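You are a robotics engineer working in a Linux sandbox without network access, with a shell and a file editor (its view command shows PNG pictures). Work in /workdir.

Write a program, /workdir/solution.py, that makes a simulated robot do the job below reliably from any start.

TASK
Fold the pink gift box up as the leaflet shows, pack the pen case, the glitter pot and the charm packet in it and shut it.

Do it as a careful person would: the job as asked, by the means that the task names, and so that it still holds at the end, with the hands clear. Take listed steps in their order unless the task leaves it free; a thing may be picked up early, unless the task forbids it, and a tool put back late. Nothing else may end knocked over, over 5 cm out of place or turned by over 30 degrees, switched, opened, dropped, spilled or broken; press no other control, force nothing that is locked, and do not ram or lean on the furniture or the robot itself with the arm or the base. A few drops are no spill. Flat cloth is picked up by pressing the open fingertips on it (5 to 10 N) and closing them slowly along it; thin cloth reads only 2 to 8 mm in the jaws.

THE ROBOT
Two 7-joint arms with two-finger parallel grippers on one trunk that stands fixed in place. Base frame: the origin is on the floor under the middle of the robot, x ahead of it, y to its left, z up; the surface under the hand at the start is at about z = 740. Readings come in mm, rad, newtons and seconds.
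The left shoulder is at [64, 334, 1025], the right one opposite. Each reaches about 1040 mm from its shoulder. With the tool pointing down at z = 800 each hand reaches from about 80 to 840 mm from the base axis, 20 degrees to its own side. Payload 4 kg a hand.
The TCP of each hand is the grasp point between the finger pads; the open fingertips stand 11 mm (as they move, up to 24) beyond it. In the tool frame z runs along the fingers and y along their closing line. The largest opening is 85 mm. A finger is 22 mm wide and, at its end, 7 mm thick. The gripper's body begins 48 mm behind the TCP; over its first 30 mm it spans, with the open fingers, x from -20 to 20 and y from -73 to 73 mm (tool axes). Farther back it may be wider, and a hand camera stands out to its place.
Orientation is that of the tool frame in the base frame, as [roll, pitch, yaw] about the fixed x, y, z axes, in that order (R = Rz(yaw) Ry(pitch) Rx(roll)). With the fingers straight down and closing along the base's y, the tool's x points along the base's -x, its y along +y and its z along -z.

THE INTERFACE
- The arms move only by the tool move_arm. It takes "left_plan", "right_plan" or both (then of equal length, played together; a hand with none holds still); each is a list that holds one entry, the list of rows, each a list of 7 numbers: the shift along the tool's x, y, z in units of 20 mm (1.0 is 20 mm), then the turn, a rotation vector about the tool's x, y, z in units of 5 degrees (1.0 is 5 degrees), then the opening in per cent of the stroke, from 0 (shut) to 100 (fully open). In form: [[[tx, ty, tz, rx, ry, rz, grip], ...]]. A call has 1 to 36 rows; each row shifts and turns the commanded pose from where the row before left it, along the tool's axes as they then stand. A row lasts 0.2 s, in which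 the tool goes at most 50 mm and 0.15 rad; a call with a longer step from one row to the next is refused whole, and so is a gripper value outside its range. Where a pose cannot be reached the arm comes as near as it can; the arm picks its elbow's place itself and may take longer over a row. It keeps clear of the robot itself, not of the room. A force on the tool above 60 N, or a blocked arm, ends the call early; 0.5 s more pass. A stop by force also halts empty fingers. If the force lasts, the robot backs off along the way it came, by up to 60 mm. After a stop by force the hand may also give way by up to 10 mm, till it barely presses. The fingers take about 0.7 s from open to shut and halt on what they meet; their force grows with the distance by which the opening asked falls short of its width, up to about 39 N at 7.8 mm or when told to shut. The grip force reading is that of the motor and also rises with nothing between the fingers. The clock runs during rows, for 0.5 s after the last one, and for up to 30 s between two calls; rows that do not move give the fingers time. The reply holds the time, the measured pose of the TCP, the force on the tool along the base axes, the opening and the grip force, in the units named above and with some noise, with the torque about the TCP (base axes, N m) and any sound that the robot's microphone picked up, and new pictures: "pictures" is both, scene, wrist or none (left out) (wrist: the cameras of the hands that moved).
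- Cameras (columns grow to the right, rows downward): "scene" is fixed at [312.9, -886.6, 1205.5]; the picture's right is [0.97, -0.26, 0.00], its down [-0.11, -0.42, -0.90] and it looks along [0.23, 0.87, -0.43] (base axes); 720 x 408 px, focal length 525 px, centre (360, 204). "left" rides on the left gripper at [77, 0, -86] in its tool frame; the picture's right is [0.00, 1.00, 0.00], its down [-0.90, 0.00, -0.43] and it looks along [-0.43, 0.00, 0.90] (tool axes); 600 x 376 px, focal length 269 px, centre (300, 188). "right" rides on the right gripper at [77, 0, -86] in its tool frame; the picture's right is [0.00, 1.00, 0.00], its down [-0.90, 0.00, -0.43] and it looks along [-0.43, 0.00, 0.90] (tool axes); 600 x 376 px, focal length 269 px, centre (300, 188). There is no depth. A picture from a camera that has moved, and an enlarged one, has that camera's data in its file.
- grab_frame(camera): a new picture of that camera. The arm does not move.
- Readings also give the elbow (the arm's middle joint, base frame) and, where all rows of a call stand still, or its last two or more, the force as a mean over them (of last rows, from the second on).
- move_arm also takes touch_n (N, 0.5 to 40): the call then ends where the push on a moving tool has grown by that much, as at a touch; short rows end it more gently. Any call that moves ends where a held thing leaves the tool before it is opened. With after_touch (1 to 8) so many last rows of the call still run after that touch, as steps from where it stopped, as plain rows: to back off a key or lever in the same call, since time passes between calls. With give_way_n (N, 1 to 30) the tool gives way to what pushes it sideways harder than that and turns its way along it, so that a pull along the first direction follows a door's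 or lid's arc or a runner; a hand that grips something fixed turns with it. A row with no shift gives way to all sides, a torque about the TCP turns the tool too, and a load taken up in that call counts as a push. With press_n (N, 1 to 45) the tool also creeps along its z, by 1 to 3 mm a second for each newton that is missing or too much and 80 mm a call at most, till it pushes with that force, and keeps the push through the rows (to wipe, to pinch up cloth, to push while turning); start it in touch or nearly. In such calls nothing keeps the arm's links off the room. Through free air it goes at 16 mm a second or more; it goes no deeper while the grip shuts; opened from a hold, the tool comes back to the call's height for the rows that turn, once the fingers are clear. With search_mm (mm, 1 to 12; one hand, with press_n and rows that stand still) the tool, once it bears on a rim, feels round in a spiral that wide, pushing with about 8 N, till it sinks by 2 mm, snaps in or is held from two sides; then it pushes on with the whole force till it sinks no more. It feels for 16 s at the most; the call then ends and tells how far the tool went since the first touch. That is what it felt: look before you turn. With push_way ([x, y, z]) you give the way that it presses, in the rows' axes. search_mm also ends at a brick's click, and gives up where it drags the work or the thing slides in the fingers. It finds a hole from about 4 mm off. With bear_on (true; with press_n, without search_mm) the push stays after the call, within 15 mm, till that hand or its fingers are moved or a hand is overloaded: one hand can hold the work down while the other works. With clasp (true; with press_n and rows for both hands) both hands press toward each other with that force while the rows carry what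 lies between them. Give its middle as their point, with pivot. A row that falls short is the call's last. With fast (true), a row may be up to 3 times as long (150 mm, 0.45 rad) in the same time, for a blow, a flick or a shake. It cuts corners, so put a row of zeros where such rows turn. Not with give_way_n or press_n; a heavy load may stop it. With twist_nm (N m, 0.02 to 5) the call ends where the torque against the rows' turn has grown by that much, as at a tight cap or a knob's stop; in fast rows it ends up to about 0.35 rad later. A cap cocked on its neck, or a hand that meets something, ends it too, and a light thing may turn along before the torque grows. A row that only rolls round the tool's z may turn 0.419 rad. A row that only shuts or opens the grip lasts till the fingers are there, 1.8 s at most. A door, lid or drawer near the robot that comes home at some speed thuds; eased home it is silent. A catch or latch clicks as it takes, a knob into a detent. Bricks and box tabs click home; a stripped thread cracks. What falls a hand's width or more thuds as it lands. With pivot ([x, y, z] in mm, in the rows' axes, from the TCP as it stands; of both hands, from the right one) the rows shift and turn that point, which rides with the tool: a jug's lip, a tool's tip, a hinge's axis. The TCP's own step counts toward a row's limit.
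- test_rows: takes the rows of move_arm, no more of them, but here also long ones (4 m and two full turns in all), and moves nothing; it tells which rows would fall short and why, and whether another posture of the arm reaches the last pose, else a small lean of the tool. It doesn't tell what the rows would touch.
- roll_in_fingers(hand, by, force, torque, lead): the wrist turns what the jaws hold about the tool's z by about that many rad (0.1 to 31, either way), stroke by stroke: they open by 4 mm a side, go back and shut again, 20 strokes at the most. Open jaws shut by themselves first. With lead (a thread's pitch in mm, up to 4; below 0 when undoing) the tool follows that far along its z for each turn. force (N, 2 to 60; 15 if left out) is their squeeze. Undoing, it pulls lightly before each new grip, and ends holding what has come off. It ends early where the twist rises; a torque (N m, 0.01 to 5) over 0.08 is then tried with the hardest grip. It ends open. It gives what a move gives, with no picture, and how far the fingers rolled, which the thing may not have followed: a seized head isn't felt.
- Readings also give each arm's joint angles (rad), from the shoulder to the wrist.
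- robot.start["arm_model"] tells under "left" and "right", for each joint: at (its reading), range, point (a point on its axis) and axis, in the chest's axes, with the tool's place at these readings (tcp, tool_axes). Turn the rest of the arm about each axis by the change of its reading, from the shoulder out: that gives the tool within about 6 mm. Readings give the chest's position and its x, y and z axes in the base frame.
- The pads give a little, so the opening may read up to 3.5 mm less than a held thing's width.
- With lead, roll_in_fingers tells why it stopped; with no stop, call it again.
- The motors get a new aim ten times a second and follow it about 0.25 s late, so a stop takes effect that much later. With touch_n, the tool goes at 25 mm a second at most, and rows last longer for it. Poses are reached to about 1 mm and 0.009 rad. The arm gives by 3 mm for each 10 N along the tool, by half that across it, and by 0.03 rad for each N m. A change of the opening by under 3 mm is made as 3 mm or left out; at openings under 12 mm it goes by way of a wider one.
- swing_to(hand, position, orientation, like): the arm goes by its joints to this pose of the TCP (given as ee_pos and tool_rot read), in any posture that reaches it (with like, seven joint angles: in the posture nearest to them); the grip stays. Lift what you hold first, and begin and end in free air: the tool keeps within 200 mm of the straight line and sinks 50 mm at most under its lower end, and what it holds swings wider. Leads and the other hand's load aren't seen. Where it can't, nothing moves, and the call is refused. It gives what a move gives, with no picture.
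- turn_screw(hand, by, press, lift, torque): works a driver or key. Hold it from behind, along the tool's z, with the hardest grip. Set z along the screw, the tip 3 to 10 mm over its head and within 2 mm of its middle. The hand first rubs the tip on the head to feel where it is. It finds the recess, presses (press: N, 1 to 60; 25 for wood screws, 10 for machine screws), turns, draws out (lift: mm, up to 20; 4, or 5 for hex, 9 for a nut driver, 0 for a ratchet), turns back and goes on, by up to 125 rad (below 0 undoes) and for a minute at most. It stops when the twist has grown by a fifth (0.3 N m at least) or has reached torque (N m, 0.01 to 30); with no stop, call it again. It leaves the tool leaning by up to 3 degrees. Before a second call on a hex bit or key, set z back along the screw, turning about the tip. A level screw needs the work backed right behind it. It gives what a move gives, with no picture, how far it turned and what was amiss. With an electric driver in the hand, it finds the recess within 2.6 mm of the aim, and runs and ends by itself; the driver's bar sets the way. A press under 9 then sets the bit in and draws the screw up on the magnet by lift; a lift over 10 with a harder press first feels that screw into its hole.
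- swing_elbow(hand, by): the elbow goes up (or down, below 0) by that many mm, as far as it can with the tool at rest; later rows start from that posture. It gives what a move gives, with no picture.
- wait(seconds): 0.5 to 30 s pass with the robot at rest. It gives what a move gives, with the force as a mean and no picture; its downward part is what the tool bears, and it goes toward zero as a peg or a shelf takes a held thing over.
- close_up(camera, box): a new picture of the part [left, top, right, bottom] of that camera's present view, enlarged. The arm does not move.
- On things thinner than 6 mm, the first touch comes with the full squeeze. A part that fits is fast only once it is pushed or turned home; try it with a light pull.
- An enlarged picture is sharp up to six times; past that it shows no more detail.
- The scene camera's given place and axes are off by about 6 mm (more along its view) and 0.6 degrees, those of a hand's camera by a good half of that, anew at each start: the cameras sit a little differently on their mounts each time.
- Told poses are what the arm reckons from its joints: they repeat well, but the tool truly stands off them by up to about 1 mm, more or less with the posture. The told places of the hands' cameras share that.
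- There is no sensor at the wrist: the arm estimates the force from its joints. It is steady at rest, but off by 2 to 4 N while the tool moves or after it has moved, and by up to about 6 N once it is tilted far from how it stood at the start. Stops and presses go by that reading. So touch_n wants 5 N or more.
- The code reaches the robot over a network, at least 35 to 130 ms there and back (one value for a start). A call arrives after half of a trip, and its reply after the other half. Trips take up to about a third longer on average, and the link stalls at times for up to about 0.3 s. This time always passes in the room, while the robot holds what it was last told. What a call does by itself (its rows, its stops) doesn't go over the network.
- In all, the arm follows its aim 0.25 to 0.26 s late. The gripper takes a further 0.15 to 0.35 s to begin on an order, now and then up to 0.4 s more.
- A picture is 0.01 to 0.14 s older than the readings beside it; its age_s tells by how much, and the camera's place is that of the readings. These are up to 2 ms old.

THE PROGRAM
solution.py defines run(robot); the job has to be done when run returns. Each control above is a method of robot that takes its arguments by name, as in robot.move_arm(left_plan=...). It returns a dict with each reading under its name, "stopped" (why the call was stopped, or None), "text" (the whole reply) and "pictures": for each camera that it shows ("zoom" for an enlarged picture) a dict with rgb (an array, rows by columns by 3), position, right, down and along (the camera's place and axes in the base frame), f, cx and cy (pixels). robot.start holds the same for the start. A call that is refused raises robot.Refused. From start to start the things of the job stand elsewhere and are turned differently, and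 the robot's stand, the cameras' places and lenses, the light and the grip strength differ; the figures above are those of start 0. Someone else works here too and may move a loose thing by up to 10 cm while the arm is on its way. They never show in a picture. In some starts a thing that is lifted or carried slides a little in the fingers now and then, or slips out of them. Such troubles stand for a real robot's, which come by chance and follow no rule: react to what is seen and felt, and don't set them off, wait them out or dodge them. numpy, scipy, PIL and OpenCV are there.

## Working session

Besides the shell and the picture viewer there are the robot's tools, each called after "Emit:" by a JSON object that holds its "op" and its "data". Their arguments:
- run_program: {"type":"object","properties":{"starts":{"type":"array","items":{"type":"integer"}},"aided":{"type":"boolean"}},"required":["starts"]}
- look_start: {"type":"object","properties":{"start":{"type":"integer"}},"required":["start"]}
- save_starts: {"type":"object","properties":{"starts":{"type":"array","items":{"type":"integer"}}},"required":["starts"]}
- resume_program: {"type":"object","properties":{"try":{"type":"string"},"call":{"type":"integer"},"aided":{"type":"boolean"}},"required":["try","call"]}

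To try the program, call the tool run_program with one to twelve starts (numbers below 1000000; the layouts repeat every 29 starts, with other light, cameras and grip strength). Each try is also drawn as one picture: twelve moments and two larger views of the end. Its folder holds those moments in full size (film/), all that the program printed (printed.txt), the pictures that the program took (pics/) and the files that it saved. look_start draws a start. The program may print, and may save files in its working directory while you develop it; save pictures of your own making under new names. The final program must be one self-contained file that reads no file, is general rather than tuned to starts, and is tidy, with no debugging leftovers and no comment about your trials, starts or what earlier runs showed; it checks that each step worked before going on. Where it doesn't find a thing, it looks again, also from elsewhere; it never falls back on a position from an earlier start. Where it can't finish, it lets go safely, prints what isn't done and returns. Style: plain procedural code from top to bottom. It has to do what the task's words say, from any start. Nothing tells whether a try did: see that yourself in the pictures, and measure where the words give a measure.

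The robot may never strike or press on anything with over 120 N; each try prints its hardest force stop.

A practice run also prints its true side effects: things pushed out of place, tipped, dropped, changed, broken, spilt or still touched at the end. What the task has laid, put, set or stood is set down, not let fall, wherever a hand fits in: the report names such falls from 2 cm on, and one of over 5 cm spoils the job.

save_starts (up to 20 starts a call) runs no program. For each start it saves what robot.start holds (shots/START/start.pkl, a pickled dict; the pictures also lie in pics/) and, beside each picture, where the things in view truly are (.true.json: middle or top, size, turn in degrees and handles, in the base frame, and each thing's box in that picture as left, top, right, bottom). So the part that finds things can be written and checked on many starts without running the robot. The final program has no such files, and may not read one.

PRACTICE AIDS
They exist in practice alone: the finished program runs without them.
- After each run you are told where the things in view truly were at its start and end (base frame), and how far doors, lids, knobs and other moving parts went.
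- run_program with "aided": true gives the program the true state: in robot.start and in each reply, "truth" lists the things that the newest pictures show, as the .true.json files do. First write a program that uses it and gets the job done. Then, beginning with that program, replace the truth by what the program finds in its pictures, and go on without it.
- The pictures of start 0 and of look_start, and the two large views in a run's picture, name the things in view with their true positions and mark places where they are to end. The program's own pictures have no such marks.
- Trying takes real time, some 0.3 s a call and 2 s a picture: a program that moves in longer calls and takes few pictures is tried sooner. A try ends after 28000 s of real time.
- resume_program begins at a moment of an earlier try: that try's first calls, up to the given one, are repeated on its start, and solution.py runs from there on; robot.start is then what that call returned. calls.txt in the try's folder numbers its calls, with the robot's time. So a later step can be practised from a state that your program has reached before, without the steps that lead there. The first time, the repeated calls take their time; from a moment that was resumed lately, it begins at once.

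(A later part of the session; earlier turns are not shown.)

View /workdir/pics/a.png

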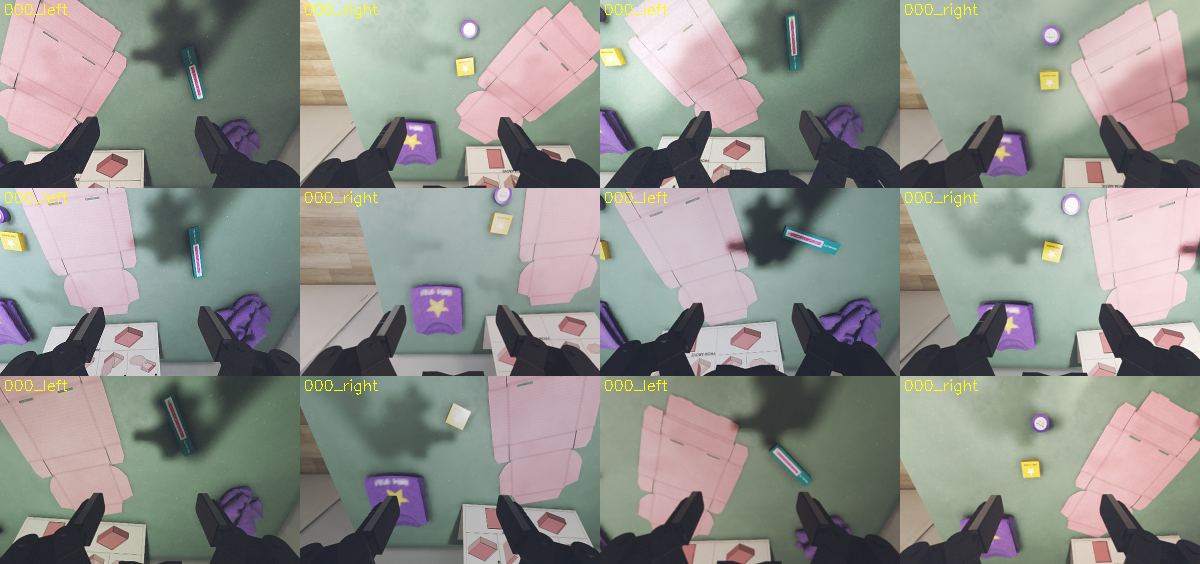

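```bash
cd /workdir && ls && ls dev && cat dev/lib0.py dev/lib1.py dev/lib2.py
```

```text
dev
pics
runs
shots
solution.py
start0
e1.py
e10.py
e11.py
e12.py
e13.py
e14.py
e15.py
e16.py
e17.py
e18.py
e2.py
e3.py
e4.py
e5.py
e6.py
e7.py
e8.py
e9.py
last.sh
lib0.py
lib1.py
lib2.py
mont.py
rect.py
t.py
top.py
z.sh
import numpy as np, json, cv2
from scipy.spatial.transform import Rotation as Rot
np.set_printoptions(precision=1, suppress=True, linewidth=200)
S={}
def unit(v): v=np.array(v,float); return v/np.linalg.norm(v)
def meas(r,h): return np.array(r[h+'_ee_pos'],float), Rot.from_euler('xyz',r[h+'_tool_rot']).as_matrix()
def init(robot):
    S['robot']=robot; S['r']=robot.start
    for h in('left','right'):
        S[h]=meas(robot.start,h); S[h+'g']=100 if robot.start[h+'_gripper_width']>80 else (0 if robot.start[h+'_gripper_width']<3 else robot.start[h+'_gripper_width']/.85)
def frame(z,x):
    z=unit(z); x=np.array(x,float); x=unit(x-z*(x@z)); return np.column_stack([x,np.cross(z,x),z])
def rows_for(h,wps,step,ang):
    p,R=S[h]; g=S[h+'g']; out=[]
    for w in wps:
        q=np.array(w[0],float); Q=w[1] if len(w)>1 and w[1] is not None else R; g2=w[2] if len(w)>2 else g
        rv=Rot.from_matrix(R.T@Q).as_rotvec()
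        n=max(1,int(np.ceil(np.linalg.norm(q-p)/step)),int(np.ceil(np.linalg.norm(rv)/ang)))
        d=(q-p)/n
        for i in range(n):
            out.append([*(R.T@d/20),*(np.degrees(rv/n)/5),g2]); R=R@Rot.from_rotvec(rv/n).as_matrix()
        p=q; g=g2
    return [[float(x) for x in r] for r in out],(p,R),g
def go(left=None,right=None,step=40,ang=0.14,pictures='none',still=0,**kw):
    pl={}
    for h,w in(('left',left),('right',right)):
        if w is not None:
            pl[h],S[h],S[h+'g']=rows_for(h,w,step,ang)
    n=max(len(v) for v in pl.values())+still
    for h in pl: pl[h]+=[[0,0,0,0,0,0,S[h+'g']]]*(n-len(pl[h]))
    for i in range(0,n,36):
        r=S['robot'].move_arm(**{h+'_plan':[pl[h][i:i+36]] for h in pl},pictures=pictures if i+36>=n else 'none',**kw)
        S['r']=r
        ex=[l for l in r['text'].split('\n') if not l.startswith(('left_','right_','chest','t:','left joints','right joints','stopped in row','stops so far'))]
        if ex: print('  TEXT',ex)
        if 'out of reach' in r['text']: print(np.round(r['left_joint angles'],2).tolist(),np.round(r['right_joint angles'],2).tolist()); raise SystemExit
        if r['stopped']: break
    if r['stopped'] or 'press_n' in kw:
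        for h in pl: S[h]=meas(r,h)
    return r
def show(tag,r=None,hands=('left','right')):
    r=r or S['r']
    s=f"{tag}: t={r['t']} stop={(r['stopped'] or '')[:70]}"
    for h in hands:
        p,R=meas(r,h)
        s+=f" | {h[0]} p={p} e={p-S[h][0]} F={np.array(r[h+'_contact_force'])} w={r[h+'_gripper_width']}"
    print(s)
def truth(r=None):
    r=r or S['r']
    return {e['name'].replace('pink gift box ',''):e for e in r.get('truth',[])}
def angles(r=None):
    T=truth(r); b=T.get('pink gift box')
    print('   ',b and (b['centre'],b['yaw'],b['tilt']),{n:e['now'] for n,e in T.items() if 'now' in e and abs(e['now'])>0.5})
def boxframe():
    T=truth(); b=T['pink gift box']; a=np.radians(b['yaw']+90)
    if 'right side' in T and 'left side' in T:
        d=np.array(T['left side']['pivot'])-np.array(T['right side']['pivot']); a=np.arctan2(d[1],d[0])-np.pi/2
    S['B']=(np.array([*b['centre'][:2],740.]),Rot.from_euler('z',a).as_matrix())
def P(u,v,z): return S['B'][0]+S['B'][1]@np.array([u,v,z],float)
def F(z,x): return S['B'][1]@frame(z,x)
def zoom(pt,half,cam='scene'):
    if cam=='scene' and 'scene' not in S: S['scene']=S['robot'].start.get('pictures',{}).get('scene') or S['robot'].grab_frame(camera=cam)['pictures'][cam]
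    c=S['scene'] if cam=='scene' else S['robot'].grab_frame(camera=cam)['pictures'][cam]
    d=np.array(pt)-c['position']; z=d@c['along']; x=c['cx']+c['f']*(d@c['right'])/z; y=c['cy']+c['f']*(d@c['down'])/z; k=c['f']*half/z
    H,W=c['rgb'].shape[:2]
    return S['robot'].close_up(camera=cam,box=[int(max(0,x-k*1.76)),int(max(0,y-k)),int(min(W,x+k*1.76)),int(min(H,y+k))])

def tip(p,R,d=24): return np.array(p)-R[:,2]*d
def A(tag):
    r=S['robot'].close_up(camera='scene',box=[0,0,720,408]) if False else S['r']
    print(tag,end=' '); angles(r)
OTHER={'left':'right','right':'left'}
HAND={1:'left',-1:'right'}
U,V,Z=np.eye(3)
def sind(a): return np.sin(np.radians(a))
def cosd(a): return np.cos(np.radians(a))
def lean(d,deg,x): return F(-Z*cosd(deg)-unit(d)*sind(deg),x)
def depth(w): return 24-56.7+np.sqrt(57**2-(w/2-6)**2)
def at(c,R,x=0,y=0,w=0): return (P(*c)-R@np.array([x,y,depth(w)]),R,w/.85)
def low(c,R):
    # lowest corner of the shut fingertips at height c[2], tip centre over c
    d=11*abs(R[2,0])+7*abs(R[2,1]); return at((c[0],c[1],c[2]+d),R)
def mv(h,w,**k): return go(**{h:w},**k)
def up(h,z=110):
    p,R=S[h]; return (np.array([p[0],p[1],max(p[2],740+z)]),R)
def ang(tag,names=None):
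    T=truth(); b=T.get('pink gift box'); r=S['r']
    K=S.setdefault('K',{})
    ch={n:e['now'] for n,e in T.items() if 'now' in e and abs(e['now']-K.get(n,0))>1.0}
    K.update(ch)
    f=lambda h: f"{h[0]}F={np.round(r[h+'_contact_force']).astype(int)} e={np.linalg.norm(meas(r,h)[0]-S[h][0]):.0f}"
    print(f"{tag}: {b and (*map(int,b['centre']),int(b['yaw']),b['tilt'])} {ch} {f('left')} {f('right')} {(r['stopped'] or '')[:60]}")
def hold(h,u,v,R,d=13):
    mv(h,[up(h),low((u,v,90),R),low((u,v,10),R)],still=1)
    p=low((u,v,1),R)[0]
    mv(h,[(p,R),(p-[0,0,d-2],R)],step=3,still=1)
def park(h):
    s=1 if h=='left' else -1
    p,R=S[h]
    mv(h,[(p-15*R[:,2],R),(p-15*R[:,2]+[0,0,100],R),(P(0,s*220,170),lean(s*V,15,-s*V))])
def pry(h,hinge,out,L,top=65,bite=8.0,R=None):
    hinge=np.array(hinge,float)
    R=F(-Z,-out) if R is None else R
    mv(h,[up(h),at(hinge+out*(L+5)+Z*80,R,11),at(hinge+out*(L+5)+Z*8,R,11)],still=1)
    mv(h,[at(hinge+out*(L+5)-Z*2,R,11),at(hinge+out*(L-bite)-Z*2,R,11)],step=4,still=1)
    ang('bite')
    w=[at(hinge+(L-bite*(1-(a/top)**2*.5))*(out*cosd(a)+Z*sind(a)),R,11) for a in np.linspace(0,top,18)]
    mv(h,w,step=10); ang('pry')
    mv(h,[at(hinge+out*(L+8)+Z*(L*sind(top)),R,11)],step=8); ang('rel')
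def sweep(h,hinge,out,s,a0,a1,tilt=25,tilt1=None):
    hinge=np.array(hinge,float); R=lean(out,tilt,-out); tilt1=tilt if tilt1 is None else tilt1
    z0=22*sind(tilt)+2
    w=[at(hinge+out*(s+22)+Z*40,R,11),at(hinge+out*(s+22)+Z*z0,R,11),at(hinge+out*(s+4)+Z*z0,R,11)]
    for a in np.arange(a0,a1+1,(a1-a0)/16):
        d=out*cosd(a)+Z*sind(a); n=-out*sind(a)+Z*cosd(a)
        R=lean(out,tilt+(tilt1-tilt)*max(0,(a-90)/(a1-90)),-out)
        w.append(at(hinge+Z*1.4+s*d-1.4*n,R,11))
    mv(h,w,step=12,still=1); ang('swept')
    mv(h,w[-2:6:-2]+[at(hinge+out*(s+10)+Z*60,lean(out,tilt,-out),11)],step=15); ang('rel')
def side(s):
    h=HAND[s]
    pry(h,(0,s*91.6,0),s*V,48)
    sweep(h,(0,s*91.6,0),s*V,40,22,140)
def ear(s,e,end=165):
    # e=-1 front, +1 back
    h=HAND[s]; R=lean(s*V,0,-s*V)
    c=np.array([e*73.2,s*103,22.])
    pt=lambda a,r=42: c+r*(e*U*cosd(a)-s*V*sind(a))
    w=[up(h),at(pt(-35,52)+Z*60,R),at(pt(-35,52),R)]+[at(pt(a),R) for a in np.linspace(-20,end,16)]
    mv(h,w[:3]); mv(h,w[3:],step=15,still=1); ang(f'ear{s,e}')
    mv(h,[at(pt(end-40),R),at(pt(end-70),R),at(pt(end-75,48)+Z*60,R)],step=20); ang('rel')
from scipy.optimize import least_squares
def fk(h,q):
    st=S['robot'].start; m=st['arm_model'][h]; p=np.array(m['tcp']); R=np.array(m['tool_axes']).T
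    Ts=Rot.from_rotvec(np.array(m['axis'])*(np.array(q)-m['at'])[:,None]).as_matrix()
    for T,c in zip(Ts[::-1],m['point'][::-1]):
        p=c+T@(p-c); R=T@R
    C=np.array(st['chest axes']).T
    return st['chest position']+C@p, C@R
def posture(h,p,R):
    lim=np.array(S['robot'].start['arm_model'][h]['range']); mid=lim.mean(1); half=(lim[:,1]-lim[:,0])/2
    def res(q):
        a,A=fk(h,q)
        return np.r_[(a-p)/10,Rot.from_matrix(A@R.T).as_rotvec()*30,0.3*q[2],0.3*((q-mid)/half)**6]
    best=min((least_squares(res,[0.6,0.4,0,1.5,0,1.2,j],bounds=(lim[:,0],lim[:,1]),max_nfev=40) for j in (-2,2)),key=lambda s:s.cost)
    return best.x, np.linalg.norm(best.fun[:6])*10
def swing(h,p,R):
    q,e=posture(h,p,R)
    if e>3: print('POSTURE',h,e,np.round(q,2).tolist())
    r=S['robot'].swing_to(hand=h,position=[float(x) for x in p],orientation=[float(x) for x in Rot.from_matrix(R).as_euler('xyz')],like=[float(x) for x in q])
    S['r']=r; S[h]=(np.array(p),R)
    if np.linalg.norm(meas(r,h)[0]-p)>3: print('SWING',r['text'])
def onto(pt,n,R):
    nb=S['B'][1]@n
    return at(pt-n*(11*abs(nb@R[:,0])+7*abs(nb@R[:,1])),R)
def fdir(a): return np.array([-cosd(a),0,sind(a)])
def inner(al,be,s,off=1.4):
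    g=al+be; n=np.array([sind(g),0,cosd(g)])
    return np.array([-76.7,0,1.4])+48*fdir(al)+7*fdir(al+be/2)+s*fdir(g)-off*n, n

def wait(t): S['r']=S['robot'].wait(seconds=t)
def crease(h,hinge,out,L,top,dwell=8,tilt=25):
    hinge=np.array(hinge,float); R=lean(out,tilt,-out); s=L-10
    def pt(a):
        d=out*cosd(a)+Z*sind(a); n=-out*sind(a)+Z*cosd(a)
        return onto(hinge+1.4*Z+s*d-1.4*n,n,R)
    w=[at(hinge+out*(L+15)+Z*40,R,11),at(hinge+out*(L+15)+Z*11,R,11),at(hinge+out*(L-4)+Z*11,R,11)]
    mv(h,w+[pt(a) for a in np.linspace(25,top,16)],step=12); wait(dwell); ang('swept')
    mv(h,[pt(a) for a in np.linspace(top-10,55,8)]+[at(hinge+out*(L+5)+Z*60,R,11)],step=15); ang('rel')
def ear2(s,e,end,dwell):
    h=HAND[s]; R=lean(s*V,0,-s*V)
    c=np.array([e*73.2,s*91.6,14.])
    pt=lambda a,r=40: c+r*(e*U*cosd(a)-s*V*sind(a))
    mv(h,[up(h),at(pt(-75,48)+Z*60,R),at(pt(-75,48),R)])
    mv(h,[at(pt(a),R) for a in np.linspace(-60,end,16)],step=15); wait(dwell); ang(f'ear{s,e}')
    mv(h,[at(pt(a),R) for a in np.linspace(end-15,30,6)]+[at(pt(30)+Z*60,R)],step=20); ang('rel')
SG={'left':1,'right':-1}
def outw(h,deg=0): s=SG[h]; return lean(s*V,deg,s*V)
def park(h):
    s=SG[h]; p,R=S[h]
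    mv(h,[(p-15*R[:,2],R),(p-15*R[:,2]+[0,0,100],R),(P(0,s*220,170),outw(h,10))])
def fold(h,hinge,out,L,top,dwell,R,bite=8.0):
    hinge=np.array(hinge,float); sx=11*np.sign(R[:,0]@S['B'][1]@-out)
    def pt(a,r): return at(hinge+r*(out*cosd(a)+Z*sind(a)),R,sx)
    mv(h,[up(h),at(hinge+out*(L+5)+Z*80,R,sx),at(hinge+out*(L+5)+Z*8,R,sx)],still=1)
    mv(h,[at(hinge+out*(L+5)-Z*2,R,sx),at(hinge+out*(L-bite)-Z*2,R,sx)],step=4,still=1)
    ang('bite')
    mv(h,[pt(a,L-bite*(1-(a/65)**2*.5)) for a in np.linspace(0,65,18)],step=10); ang('pry')
    mv(h,[pt(a,np.interp(a,[65,90],[L-4,L-10])) for a in np.linspace(70,90,5)],step=10); ang('90')
    w=[at(hinge+1.4*Z+(L-10)*(out*cosd(a)+Z*sind(a))+1.4*(out*sind(a)-Z*cosd(a)),R,sx) for a in np.linspace(98,top,10)]
    mv(h,w,step=12); wait(dwell); ang('swept')
    mv(h,w[::-1]+[at(hinge+out*30+Z*(L-5),R,sx),at(hinge+out*30+Z*80,R,sx)],step=15); ang('rel')
def ear3(s,e,end,dwell):
    h=HAND[s]; R=outw(h)
    c=np.array([e*73.2,s*91.6,14.])
    pt=lambda a,r=40: c+r*(e*U*cosd(a)-s*V*sind(a))
    mv(h,[up(h),at(pt(-75,48)+Z*60,R),at(pt(-75,48),R)])
    mv(h,[at(pt(a),R) for a in np.linspace(-60,end,16)],step=15); wait(dwell); ang(f'ear{s,e}')
    mv(h,[at(pt(a),R) for a in np.linspace(end-15,45,6)]+[at(pt(45)+Z*60,R)],step=20); ang('rel')
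def fold2(h,hinge,out,L,top,dwell,R,N=16):
    hinge=np.array(hinge,float); sx=11*np.sign(R[:,0]@S['B'][1]@-out); lift=7*abs(R[2,1])
    def E(c): return at(c+lift*Z,R,sx)
    def pt(a,r): return E(hinge+r*(out*cosd(a)+Z*sind(a)))
    bite=7
    mv(h,[up(h),E(hinge+out*(L+6)+Z*80),E(hinge+out*(L+6)+Z*8)],still=1)
    f0=np.array(S['r'][h+'_contact_force'])
    mv(h,[E(hinge+out*(L+6)-Z*1.5),E(hinge+out*(L-bite)-Z*1.5)],step=4,still=2)
    for k in range(5):
        f=(np.array(S['r'][h+'_contact_force'])-f0); fh=f@S['B'][1]@out-0.4*max(0,f[2])
        print('   bite',bite,round(fh,1),f.round(1))
        if fh>N-2: break
        bite+=min(5,max(2,(N-fh)*.6))
        mv(h,[E(hinge+out*(L-bite)-Z*1.5)],step=3,still=2)
    ang('bite')
    mv(h,[E(hinge+out*(L*cosd(a)-np.interp(a,[0,20,60],[bite,bite,3]))+Z*(L-2)*sind(a)) for a in np.linspace(0,60,17)],step=10); ang('pry')
    if top<90: return
    mv(h,[pt(a,np.interp(a,[60,90],[L-4,L-10])) for a in np.linspace(66,90,5)],step=10)
    w=[E(hinge+1.4*Z+(L-10)*(out*cosd(a)+Z*sind(a))+1.4*(out*sind(a)-Z*cosd(a))) for a in np.linspace(98,top,10)]
    mv(h,w,step=12); wait(dwell); ang('swept')
    mv(h,w[::-1]+[E(hinge+out*22+Z*(L-5)),E(hinge+out*22+Z*80)],step=15); ang('rel')
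def sync(h): swing(h,P(0,SG[h]*220,190),outw(h,10))
def force(h): return np.array(S['r'][h+'_contact_force'])
def hold2(h,u,v,R,z=3,N=40):
    mv(h,[up(h),low((u,v,90),R),low((u,v,z+6),R)],still=2); f0=force(h)
    p=low((u,v,z-9),R)[0]
    mv(h,[(p,R)],step=3,still=2)
    for goal in (N*.7,N,N):
        f=force(h)-f0; p=p+0.5*(f-[0,0,goal]); mv(h,[(p,R)],step=4,still=2)
    print('   hold',(force(h)-f0).round(1),(meas(S['r'],h)[0]-p).round(1))
def fold3(h,hinge,out,L,top,dwell,R,N=15):
    hinge=np.array(hinge,float); sx=11*np.sign(R[:,0]@S['B'][1]@-out); lift=7*abs(R[2,1])
    def E(r,z): return at(hinge+r*out+(z+lift)*Z,R,sx)
    def pt(a,r): return E(r*cosd(a),r*sind(a))
    bite=7
    mv(h,[up(h),E(L+6,80),E(L+6,8)],still=2); f0=force(h)
    mv(h,[E(L+6,-1.5),E(L-bite,-1.5)],step=4,still=2)
    for k in range(5):
        f=force(h)-f0; fh=f@S['B'][1]@out-0.4*max(0,f[2])
        if fh>N-2: break
        bite+=min(5,max(2,(N-fh)*.6))
        mv(h,[E(L-bite,-1.5)],step=3,still=2)
    ang(f'bite {bite:.1f} {fh:.1f}')
    mv(h,[pt(a,L-bite) for a in np.linspace(0,45,13)],step=10); ang('pry')
    mv(h,[E(L+4,(L-bite)*.7),E(L+4,1)],step=8); ang('rel')
    mv(h,[E(L-10,1)]+[pt(a,L-10) for a in np.linspace(6,90,15)],step=6); ang('90')
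    w=[E((L-10)*cosd(a)+1.4*sind(a),1.4+(L-10)*sind(a)-1.4*cosd(a)) for a in np.linspace(98,top,10)]
    mv(h,w,step=12); wait(dwell); ang('swept')
    mv(h,w[::-1]+[E(22,L-5),E(22,80)],step=15); ang('rel')
def drag(u,v,goal,yaw,N=12):
    o,B=S['B']; Rs={h:outw(h,20) for h in SG}
    go(**{h:[up(h),low((u,SG[h]*v,80),Rs[h]),low((u,SG[h]*v,8),Rs[h])] for h in SG},still=1)
    go(**{h:[low((u,SG[h]*v,3-N/2),Rs[h])] for h in SG},step=3,still=1); ang('pressed')
    a=np.radians(yaw)-np.arctan2(B[1,0],B[0,0]); d=np.array([*goal,740])-o
    n=int(max(np.linalg.norm(d)+abs(a)*v,8)/6)+1
    T=lambda k: Rot.from_euler('z',a*k).as_matrix()
    go(**{h:[(o+d*k+T(k)@(S[h][0]-o),T(k)@Rs[h]) for k in np.linspace(0,1,n+1)[1:]] for h in SG},still=2); ang('dragged')
    go(**{h:[(S[h][0]+[0,0,90],S[h][1])] for h in SG}); boxframe()
```

```bash
cd /workdir && for f in e9 e10 e11 e12 e13 e17 e18; do echo "#### $f"; cat dev/$f.py; done
```

```text
#### e9
def run(robot):
    init(robot); boxframe()
    for s in (1,-1): swing(HAND[s],P(0,s*220,220),outw(HAND[s],10))
    go(left=[(*S['left'],0)],right=[(*S['right'],0)],pictures='both',still=4)
    for s in (-1,1):
        o=HAND[-s]; h=HAND[s]
        hold(o,0,-s*25,outw(o,20),19); boxframe(); ang('hold'); print(meas(S['r'],o)[0])
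        fold(h,(0,s*91.6,0),s*V,48,175,12,outw(h)); print(meas(S['r'],o)[0]); boxframe()
        ear3(s,-1,142,7); ear3(s,1,138,7); print(meas(S['r'],o)[0])
        park(h); park(o)
    go(left=[S['left']],right=[S['right']],pictures='both'); ang('end'); zoom(P(0,0,20),110)
    print(np.round(S['r']['left_joint angles'],2).tolist(),np.round(S['r']['right_joint angles'],2).tolist())
#### e10
def run(robot):
    init(robot); boxframe(); ang('start')
    hold('right',35,-35,outw('right',25),19); ang('hold')
    h='left'; R=F(-Z,U)
    swing(h,P(-170,10,160),R)
    mv(h,[S[h]],pictures='wrist'); boxframe()
    hinge=np.array([-128,10,0.]); out=-U; L=49; bite=8
    mv(h,[at(hinge+out*(L+5)+Z*80,R,11),at(hinge+out*(L+5)+Z*8,R,11)],still=1)
    mv(h,[at(hinge+out*(L+5)-Z*2,R,11),at(hinge+out*(L-bite)-Z*2,R,11)],step=4,still=1); ang('bite')
    mv(h,[at(hinge+(L-bite*(1-(a/65)**2*.5))*(out*cosd(a)+Z*sind(a)),R,11) for a in np.linspace(0,65,18)],step=10); ang('pry'); boxframe()
    arc=lambda a,r: at((-76.7-r*cosd(a),10,1.4+r*sind(a)),R,11)
    for a0,a1 in((33,60),(64,90),(94,116)):
        mv(h,[arc(a,np.interp(a,[33,60],[79,77])) for a in np.linspace(a0,a1,7)],step=12); ang(f'up {a1}')
    zoom(P(-70,0,40),70)
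    def roll(b,s=28):
        p,n=inner(91,b,s); return onto(p+10*V,n,R)
    for b0,b1 in ((65,100),(105,135),(140,160),(163,175),(178,186)):
        r=mv(h,[roll(b) for b in np.linspace(b0,b1,5)],step=15); ang(f'over {b1}')
        if b1 in (135,186): zoom(P(-70,0,40),70)
    p,R=S[h]; z=p[2]-764; print('tip z',z)
    for zz in (17,13,9,5):
        r=mv(h,[(np.array([p[0],p[1],764+zz]),R)],step=3,still=1); ang(f'down {zz}')
        if 'click' in r['text'] or r['left_contact_force'][2]>25: break
    zoom(P(-70,0,40),70)
    p,R=S[h]; mv(h,[(p+[20,0,0],R),(p+[20,0,90],R)],step=10); ang('rel'); zoom(P(-70,0,40),70)
#### e11
def run(robot):
    init(robot); boxframe(); ang('start')
    h='left'
    p,n=inner(91,65,30); p=p+10*V
    mv(h,[onto(p,n,F(-Z,U*cosd(a)+V*sind(a))) for a in np.linspace(0,90,13)]); ang('yaw')
    R=F(-Z,V); sy=np.sign(R[:,1]@S['B'][1]@U)
    def E(u,z,w): return at((u,10,z),R,0,sy*w/2,w)
    p0=p+np.array([0,0,2.5])
    mv(h,[E(p0[0],p0[2],w) for w in (10,25,40,55,70)],still=2); ang('open')
    arc=lambda d,r,w: E(-69.7+r*sind(d)+1.4*cosd(d),48.5-r*cosd(d)+1.4*sind(d),w)
    mv(h,[E(-42,60,70)]+[arc(d,np.interp(d,[35,90],[41,30]),np.interp(d,[35,90],[48,70])) for d in np.linspace(90,35,9)],step=15,still=2); ang('rolled')
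    zoom(P(-70,0,40),70)
    for u,z,w in ((-50,12,36),(-54,11,26)):
        r=mv(h,[E(u,z,w)],step=3,still=2); ang(f'push {u,z,w} {r["left_gripper_width"]}')
    for c,w in ((-69,18),(-71,10),(-73,0)):
        q=at((c,10,11),R,0,0,15); r=mv(h,[(q[0],R,w/.85)],step=3,still=3); ang(f'pinch {c,w} {r["left_gripper_width"]} {r["left_grip_force"]}')
    zoom(P(-70,0,40),70)
    p,R=S[h]; r=mv(h,[(p-[0,0,6],R)],step=2,still=2); ang('down')
    r=mv(h,[(p-[0,0,6],R,12/.85)],still=4); ang('ease')
    r=mv(h,[(p-[0,0,6],R,40)],still=4); ang('open')
    p,R=S[h]; mv(h,[(p+[0,0,90],R)],step=10); ang('rel'); zoom(P(-70,0,40),70)
#### e12
def run(robot):
    init(robot); boxframe(); ang('start')
    h='left'; R=S[h][1]
    mv(h,[(S[h][0],R,0),at((-73,10,60),R)],still=2)
    for z in (48,44,40,36,32):
        r=mv(h,[at((-73,10,z),R)],step=3,still=2); ang(f'press {z}')
        if r['left_contact_force'][2]>30: break
    wait(6); ang('dwell')
    mv(h,[at((-73,10,120),R)],step=15); ang('rel'); zoom(P(-70,0,40),70)
    p,R=S['right']; S['right']=(p-[0,0,17],R)
    park('right'); park('left')
    go(left=[S['left']],right=[S['right']],pictures='both'); boxframe()
    for s in (-1,1):
        o=HAND[-s]; h=HAND[s]
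        hold(o,190,-s*25,outw(o,20),19); boxframe(); ang('hold')
        fold(h,(210,s*86.7,0),s*V,40.3,168,10,outw(h))
        park(h); park(o)
    go(left=[S['left']],right=[S['right']],pictures='both'); boxframe(); zoom(P(130,0,20),130)
#### e13
def run(robot):
    init(robot); boxframe(); ang('start'); sync('left'); sync('right')
    drag(0,45,(345,-55),0)
    park('left'); park('right')
    for s in (-1,1):
        o=HAND[-s]; h=HAND[s]
        hold2(o,190,-s*25,outw(o,20)); boxframe(); ang('hold')
        fold3(h,(210,s*86.7,0),s*V,40.3,156,10,outw(h))
        park(h); park(o)
    hold2('left',190,25,outw('left',20)); boxframe()
    R=lean(-V,10,U); swing('right',P(300,-20,150),R)
    fold3('right',(267.5,-20,0),U,39.5,178,12,R)
    park('right'); park('left')
    go(left=[S['left']],right=[S['right']],pictures='both'); boxframe(); zoom(P(130,0,20),130)
#### e17
def run(robot):
    init(robot); boxframe(); ang('start'); h='right'
    p,R=S[h]; mv(h,[(p+[-5,0,0],R)],step=3); wait(5); ang('flap')
    mv(h,[(p+[25,0,-5],R),(p+[25,0,90],R)],step=10); ang('rel')
    p,R=S['left']; S['left']=(p-[0,0,27],R); mv('left',[(p+[0,0,120],R)],step=15); sync('left'); sync('right')
    hold2('left',-25,30,outw('left',20),N=25); boxframe(); ang('hold')
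    R=lean(U,15,U); swing(h,P(200,-86.7,150),R)
    def W(a,w):
        b=a*76/90
        d=np.array([cosd(b),0,sind(b)]); n=np.array([-sind(b),0,cosd(b)])
        return (P(*(np.array([76.5+48*cosd(a),-86.7,1.4+48*sind(a)])+70*d+32*n)),lean(U,15-b,U),w)
    mv(h,[(P(210,-86.7,100),R,45),W(0,45)],still=1); mv(h,[W(0,0)],still=3)
    mv(h,[W(a,0) for a in np.linspace(3,70,18)],step=15); ang(f'up')
    wait(4); mv(h,[W(70,45)],still=3)
    p,R=S[h]; mv(h,[(p-70*R[:,2],R)]); ang('rel')
    v=-20; R=lean(-V,10,U)
    mv(h,[(P(100,-170,230),R,0),(P(310,-170,170),R),at((310,v,150),R),at((305,v,10),R)])
    E=lambda u,z: at((u,v,z),R,-11)
    arc=lambda a: E(76.5+190*cosd(a),max(10,190*sind(a)-25))
    mv(h,[arc(a) for a in np.linspace(5,98,18)],step=25); wait(8); ang('top')
    mv(h,[arc(a) for a in np.linspace(90,40,6)]+[E(235,220)],step=30); ang('rel')
    p,R=S['left']; mv('left',[(p+[0,0,25],R),(p+[-40,0,130],R)]); zoom(P(50,0,80),130)
#### e18
def run(robot):
    init(robot); boxframe(); ang('start'); h='right'; o='left'; v=0
    RB=lean(-U,12,-U); swing(o,*low((-83,v,130),RB)[:2]); hold2(o,-83,v,RB,z=49,N=22); boxframe(); ang('hold')
    R0=lean(-V,10,U); swing(h,P(250,v,220),R0)
    E=lambda u,z: at((u,v,z),R0,-11)
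    mv(h,[E(76.5+190*cosd(a),190*sind(a)-25) for a in np.linspace(28,89,10)],step=25); ang('top')
    def lid(b,s):
        R=lean(-V+1.5*U*np.clip((b-100)/30,0,1),10+8*np.clip((b-100)/30,0,1),U)
        return onto(np.array([76.5+s*cosd(b)+1.4*sind(b),v,49.4+s*sind(b)-1.4*cosd(b)]),np.array([-sind(b),0,cosd(b)]),R)
    mv(h,[lid(b,np.interp(b,[105,140],[112,90])) for b in np.linspace(95,140,12)],step=15,still=1); ang('140')
    p,R=S[o]; mv(o,[(p+[0,0,16],R),at((-100,v,60),RB,-11),at((-100,v,105),RB,-11)],step=10); ang('B off')
    mv(h,[lid(b,np.interp(b,[140,158],[90,65])) for b in np.linspace(143,158,6)],step=5,still=1); ang('158'); zoom(P(0,0,60),110)
    def flap(b,t,l=26): return at((76.5+143*cosd(b)+l*cosd(t)+1.4*sind(t),v,49.4+143*sind(b)+l*sind(t)-1.4*cosd(t)),RB,-11)
    mv(o,[flap(158,t) for t in np.linspace(195,222,5)],step=10,still=1); ang('taken')
    p,R=S[h]; mv(h,[(p+[10,0,25],R),at((95,v,90),R,-11),at((90,v,32),R,-11)],step=15); ang('A off')
    mv(h,[at((77,v,32),R,-11)],step=4,still=1); ang('A back'); zoom(P(0,0,60),110)
    for t0,t1 in ((226,240),(244,258),(262,276)):
        mv(o,[flap(158,t) for t in np.linspace(t0,t1,5)],step=10,still=1); ang(f'flap {t1}')
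    zoom(P(0,0,60),110)
    mv(o,[flap(b,276) for b in (160,162,164,166,167)],still=1); ang('167')
    p,R=S[o]; mv(o,[(p+[-18,0,2],R),(p+[-18,0,45],R)],step=6); ang('B off'); zoom(P(0,0,60),110)
    mv(o,[low((-40,v,100),RB),low((-40,v,70),RB)],step=10)
    for z in (58,50,44):
        mv(o,[low((-40,v,z),RB)],step=4,still=1); ang(f'down {z}')
    wait(8)
    mv(o,[low((-40,v,60),RB),low((-90,v,130),RB)],step=8); ang('rel')
    p,R=S[h]; mv(h,[(p+[10,0,0],R),(p+[40,0,100],R)],step=8); ang('rel'); zoom(P(0,0,60),110)
    wait(25); ang('later'); zoom(P(0,0,60),110)
```

```bash
cd /workdir && ls runs | tail -5; ls shots/0 shots/0/pics; cat dev/mont.py dev/rect.py dev/top.py dev/last.sh dev/z.sh; python3 -c "
import pickle
s=pickle.load(open('shots/1/start.pkl','rb'))
print(s.keys()); print({k:(v if k!='rgb' else v.shape) for k,v in s['pictures']['scene'].items()})
"; cat shots/1/pics/*scene*.true.json | head -c 3000
```

```text
035_start12
036_start12
037_start12
038_start12
039_start12
shots/0:
pics
start.pkl

shots/0/pics:
000_left.json
000_left.png
000_left.true.json
000_right.json
000_right.png
000_right.true.json
000_scene.json
000_scene.png
000_scene.true.json
import sys,cv2,numpy as np
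# usage: mont.py cols scale files...
cols=int(sys.argv[1]); sc=float(sys.argv[2]); ims=[cv2.imread(f) for f in sys.argv[3:]]
W=max(i.shape[1] for i in ims); H=max(i.shape[0] for i in ims)
out=[]
for f,i in zip(sys.argv[3:],ims):
    c=np.zeros((H,W,3),np.uint8); c[:i.shape[0],:i.shape[1]]=i
    c=cv2.resize(c,None,fx=sc,fy=sc,interpolation=cv2.INTER_AREA if sc<1 else cv2.INTER_CUBIC)
    cv2.putText(c,f.split('/')[-1][:-4],(3,14),0,0.5,(0,255,255),1); out.append(c)
while len(out)%cols: out.append(out[0]*0)
cv2.imwrite('/workdir/pics/a.png',np.vstack([np.hstack(out[i:i+cols]) for i in range(0,len(out),cols)]))
import cv2,json,numpy as np
def rect(f,c,a,ur,vr,z=743,s=4):
    im=cv2.imread(f+'.png'); J=json.load(open(f+'.json'))
    u,v=np.meshgrid(np.arange(ur[0],ur[1],1/s),np.arange(vr[1],vr[0],-1/s))
    X=np.stack([c[0]+u*np.cos(a)-v*np.sin(a),c[1]+u*np.sin(a)+v*np.cos(a),u*0+z],-1)-J['position']
    d=X@J['along']; x=J['cx']+J['f']*(X@J['right'])/d-.5; y=J['cy']+J['f']*(X@J['down'])/d-.5
    o=cv2.remap(im,x.astype('f4'),y.astype('f4'),cv2.INTER_CUBIC)
    for k in range(ur[0],ur[1],10):
        cv2.line(o,(int((k-ur[0])*s),0),(int((k-ur[0])*s),8),(0,255,255))
        if k%50==0: cv2.putText(o,str(k),(int((k-ur[0])*s)-10,22),0,.4,(0,255,255))
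    return o
if __name__=='__main__':
    a=np.radians(-14.4)
    A=rect('runs/003_start0/pics/002_zoom',(453,-145),a,(-190,10),(-150,150))
    B=rect('runs/003_start0/pics/003_zoom',(453,-145),a,(60,320),(-150,150))
    cv2.imwrite('pics/a.png',np.hstack([A,B]))
import sys,pickle,numpy as np,cv2
def top(c,x0=200,x1=1100,y0=-600,y1=600,k=0.3,z=740):
    X,Y=np.meshgrid(np.arange(x1,x0,-1/k),np.arange(y1,y0,-1/k),indexing='ij')
    d=np.stack([X,Y,0*X+z],-1)-c['position']; zz=d@np.array(c['along'])
    u=c['cx']+c['f']*(d@np.array(c['right']))/zz; v=c['cy']+c['f']*(d@np.array(c['down']))/zz
    im=cv2.remap(c['rgb'][...,::-1].copy(),u.astype('f4'),v.astype('f4'),cv2.INTER_LINEAR)
    for x in range(200,1100,100): cv2.line(im,(0,int((x1-x)*k)),(8 if x!=800 else 400,int((x1-x)*k)),(0,255,255),1)
    for y in (0,): cv2.line(im,(int((y1-y)*k),0),(int((y1-y)*k),400),(0,255,255),1)
    return im
if __name__=='__main__':
    ims=[top(pickle.load(open(f'shots/{s}/start.pkl','rb'))['pictures']['scene']) for s in (0,1,3,4,5,6,9,11,14)]
    cv2.imwrite('pics/a.png',np.vstack([np.hstack(ims[i:i+3]) for i in (0,3,6)]))
d=$(ls -d /workdir/runs/* | tail -1); echo $d; cat $d/printed.txt | head -${1:-80} | cut -c1-260; tail -1 $d/calls.txt
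cd /workdir; rm -f pics/a.png; python3 dev/mont.py ${2:-2} ${3:-0.7} $(ls $(ls -d runs/* | tail -1)/pics/*zoom.png | tail -${1:-6})
dict_keys(['stopped', 'text', 't', 'left_ee_pos', 'left_tool_rot', 'left_contact_force', 'left_torque', 'left_gripper_width', 'left_grip_force', 'left_joint angles', 'left_elbow', 'right_ee_pos', 'right_tool_rot', 'right_contact_force', 'right_torque', 'right_gripper_width', 'right_grip_force', 'right_joint angles', 'right_elbow', 'chest position', 'chest axes', 'pictures', 'arm_model'])
{'position': array([ 463.5, -891. , 1238.2]), 'right': array([ 0.9928, -0.1196,  0.    ]), 'down': array([-0.0532, -0.4416, -0.8956]), 'along': array([ 0.1071,  0.8892, -0.4448]), 'f': 560.5, 'cx': 360.0, 'cy': 204.0, 'age_s': 0.079, 'rgb': (408, 720, 3)}
{"time_s": 0.0, "things": [{"name": "pink gift box", "centre": [554.0, -119.0, 741.0], "size": [183.0, 153.0, 3.0], "yaw": -126.0, "tilt": 0, "foot_top_z": [740.0, 743.0], "box": [292, 228, 427, 308]}, {"name": "pen case", "centre": [566.0, 242.0, 749.0], "size": [30.0, 155.0, 19.0], "yaw": 111.0, "tilt": 0, "foot_top_z": [740.0, 759.0], "box": [313, 161, 382, 186]}, {"name": "pink gift box inside", "top": [556.0, -120.0, 743.0], "size": [156.0, 116.0], "yaw": -126.0}, {"name": "glitter pot", "centre": [425.0, -336.0, 750.0], "size": [44.0, 44.0, 21.0], "yaw": -88.0, "tilt": 0, "foot_top_z": [740.0, 761.0], "box": [264, 338, 299, 373]}, {"name": "charm packet", "centre": [525.0, -341.0, 749.0], "size": [50.0, 50.0, 19.0], "yaw": -82.0, "tilt": 0, "foot_top_z": [740.0, 759.0], "box": [337, 332, 384, 375]}, {"name": "pink gift box left front ear", "centre": [539.0, 35.0, 741.0], "handles": [[515.0, 40.0, 741.0]], "moves": "turns", "axis": [0.58, 0.81, 0.0], "pivot": [563.0, 18.0, 741.0], "now": -0.0, "shut_open":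 [90.0, 0.0], "box": [325, 213, 363, 229]}, {"name": "pink gift box left side", "centre": [622.0, -25.0, 741.0], "moves": "turns", "axis": [0.81, -0.58, 0.0], "pivot": [608.0, -45.0, 741.0], "now": 0.0, "shut_open": [90.0, 0.0], "box": [352, 218, 437, 250]}, {"name": "pink gift box inner wall", "centre": [429.0, -28.0, 741.0], "handles": [[416.0, -19.0, 741.0]], "moves": "turns", "axis": [0.58, 0.81, 0.0], "pivot": [448.0, -42.0, 741.0], "now": 0.0, "shut_open": [90.0, 0.0], "box": [244, 217, 324, 268]}, {"name": "pink gift box wall top", "centre": [450.0, -44.0, 741.0], "moves": "turns", "axis": [0.58, 0.81, 0.0], "pivot": [453.0, -46.0, 741.0], "now": -0.0, "shut_open": [90.0, 0.0], "box": [265, 222, 326, 269]}, {"name": "pink gift box front wall", "centre": [473.0, -60.0, 741.0], "moves": "turns", "axis": [0.58, 0.81, 0.0], "pivot": [492.0, -74.0, 741.0], "now": -0.0, "shut_open": [90.0, 0.0], "box": [267, 222, 350, 278]}, {"name": "pink gift box right back ear", "centre": [568.0, -271.0, 741.0], "handles": [[587.0, -280.0, 741.0]], "moves": "turns", "axis": [-0.58, -0.81, 0.0], "pivot": [546.0, -256.0, 741.0], "now": 0.0, "shut_open": [90.0, 0.0], "box": [361, 307, 409, 333]}, {"name": "pink gift box right lid wing", "centre": [655.0, -321.0, 741.0], "handles": [[656.0, -338.0, 741.0]], "moves": "turns", "axis": [-0.81, 0.58, 0.0], "pivot": [663.0, -304.0, 741.0], "now": 0.0, "shut_open": [90.0, 0.0], "box": [412, 316, 503, 362]}, {"name": "pink gift box right side", "centre": [487.0, -213.0, 741.0], "moves": "turns", "axis": [-0.81, 0.58, 0.0], "pivot": [501.0, -193.0, 741.0], "now": 0.0, "shut_open": [90.0, 0.0], "box": [275, 278, 376, 325]}, {"name": "pink gift box left back ear", "centre": [703.0, -84.0, 741.0], "handles": [[714.0, -104.0, 741.0]], "moves": "turns",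 "axis": [-0.58, -0.81, 0.0], "pivot": [682.0, -67.0, 741.0], "now": 0.0, "shut_open": [90.0, 0.0], "box": [426, 238, 463, 258]}, {"name": "pink gift box back wall", "cen
```

```bash
cd /workdir && python3 dev/mont.py 3 0.9 shots/{1,2,3,4,5,6}/pics/000_scene.png
```

```text
(no output)
```

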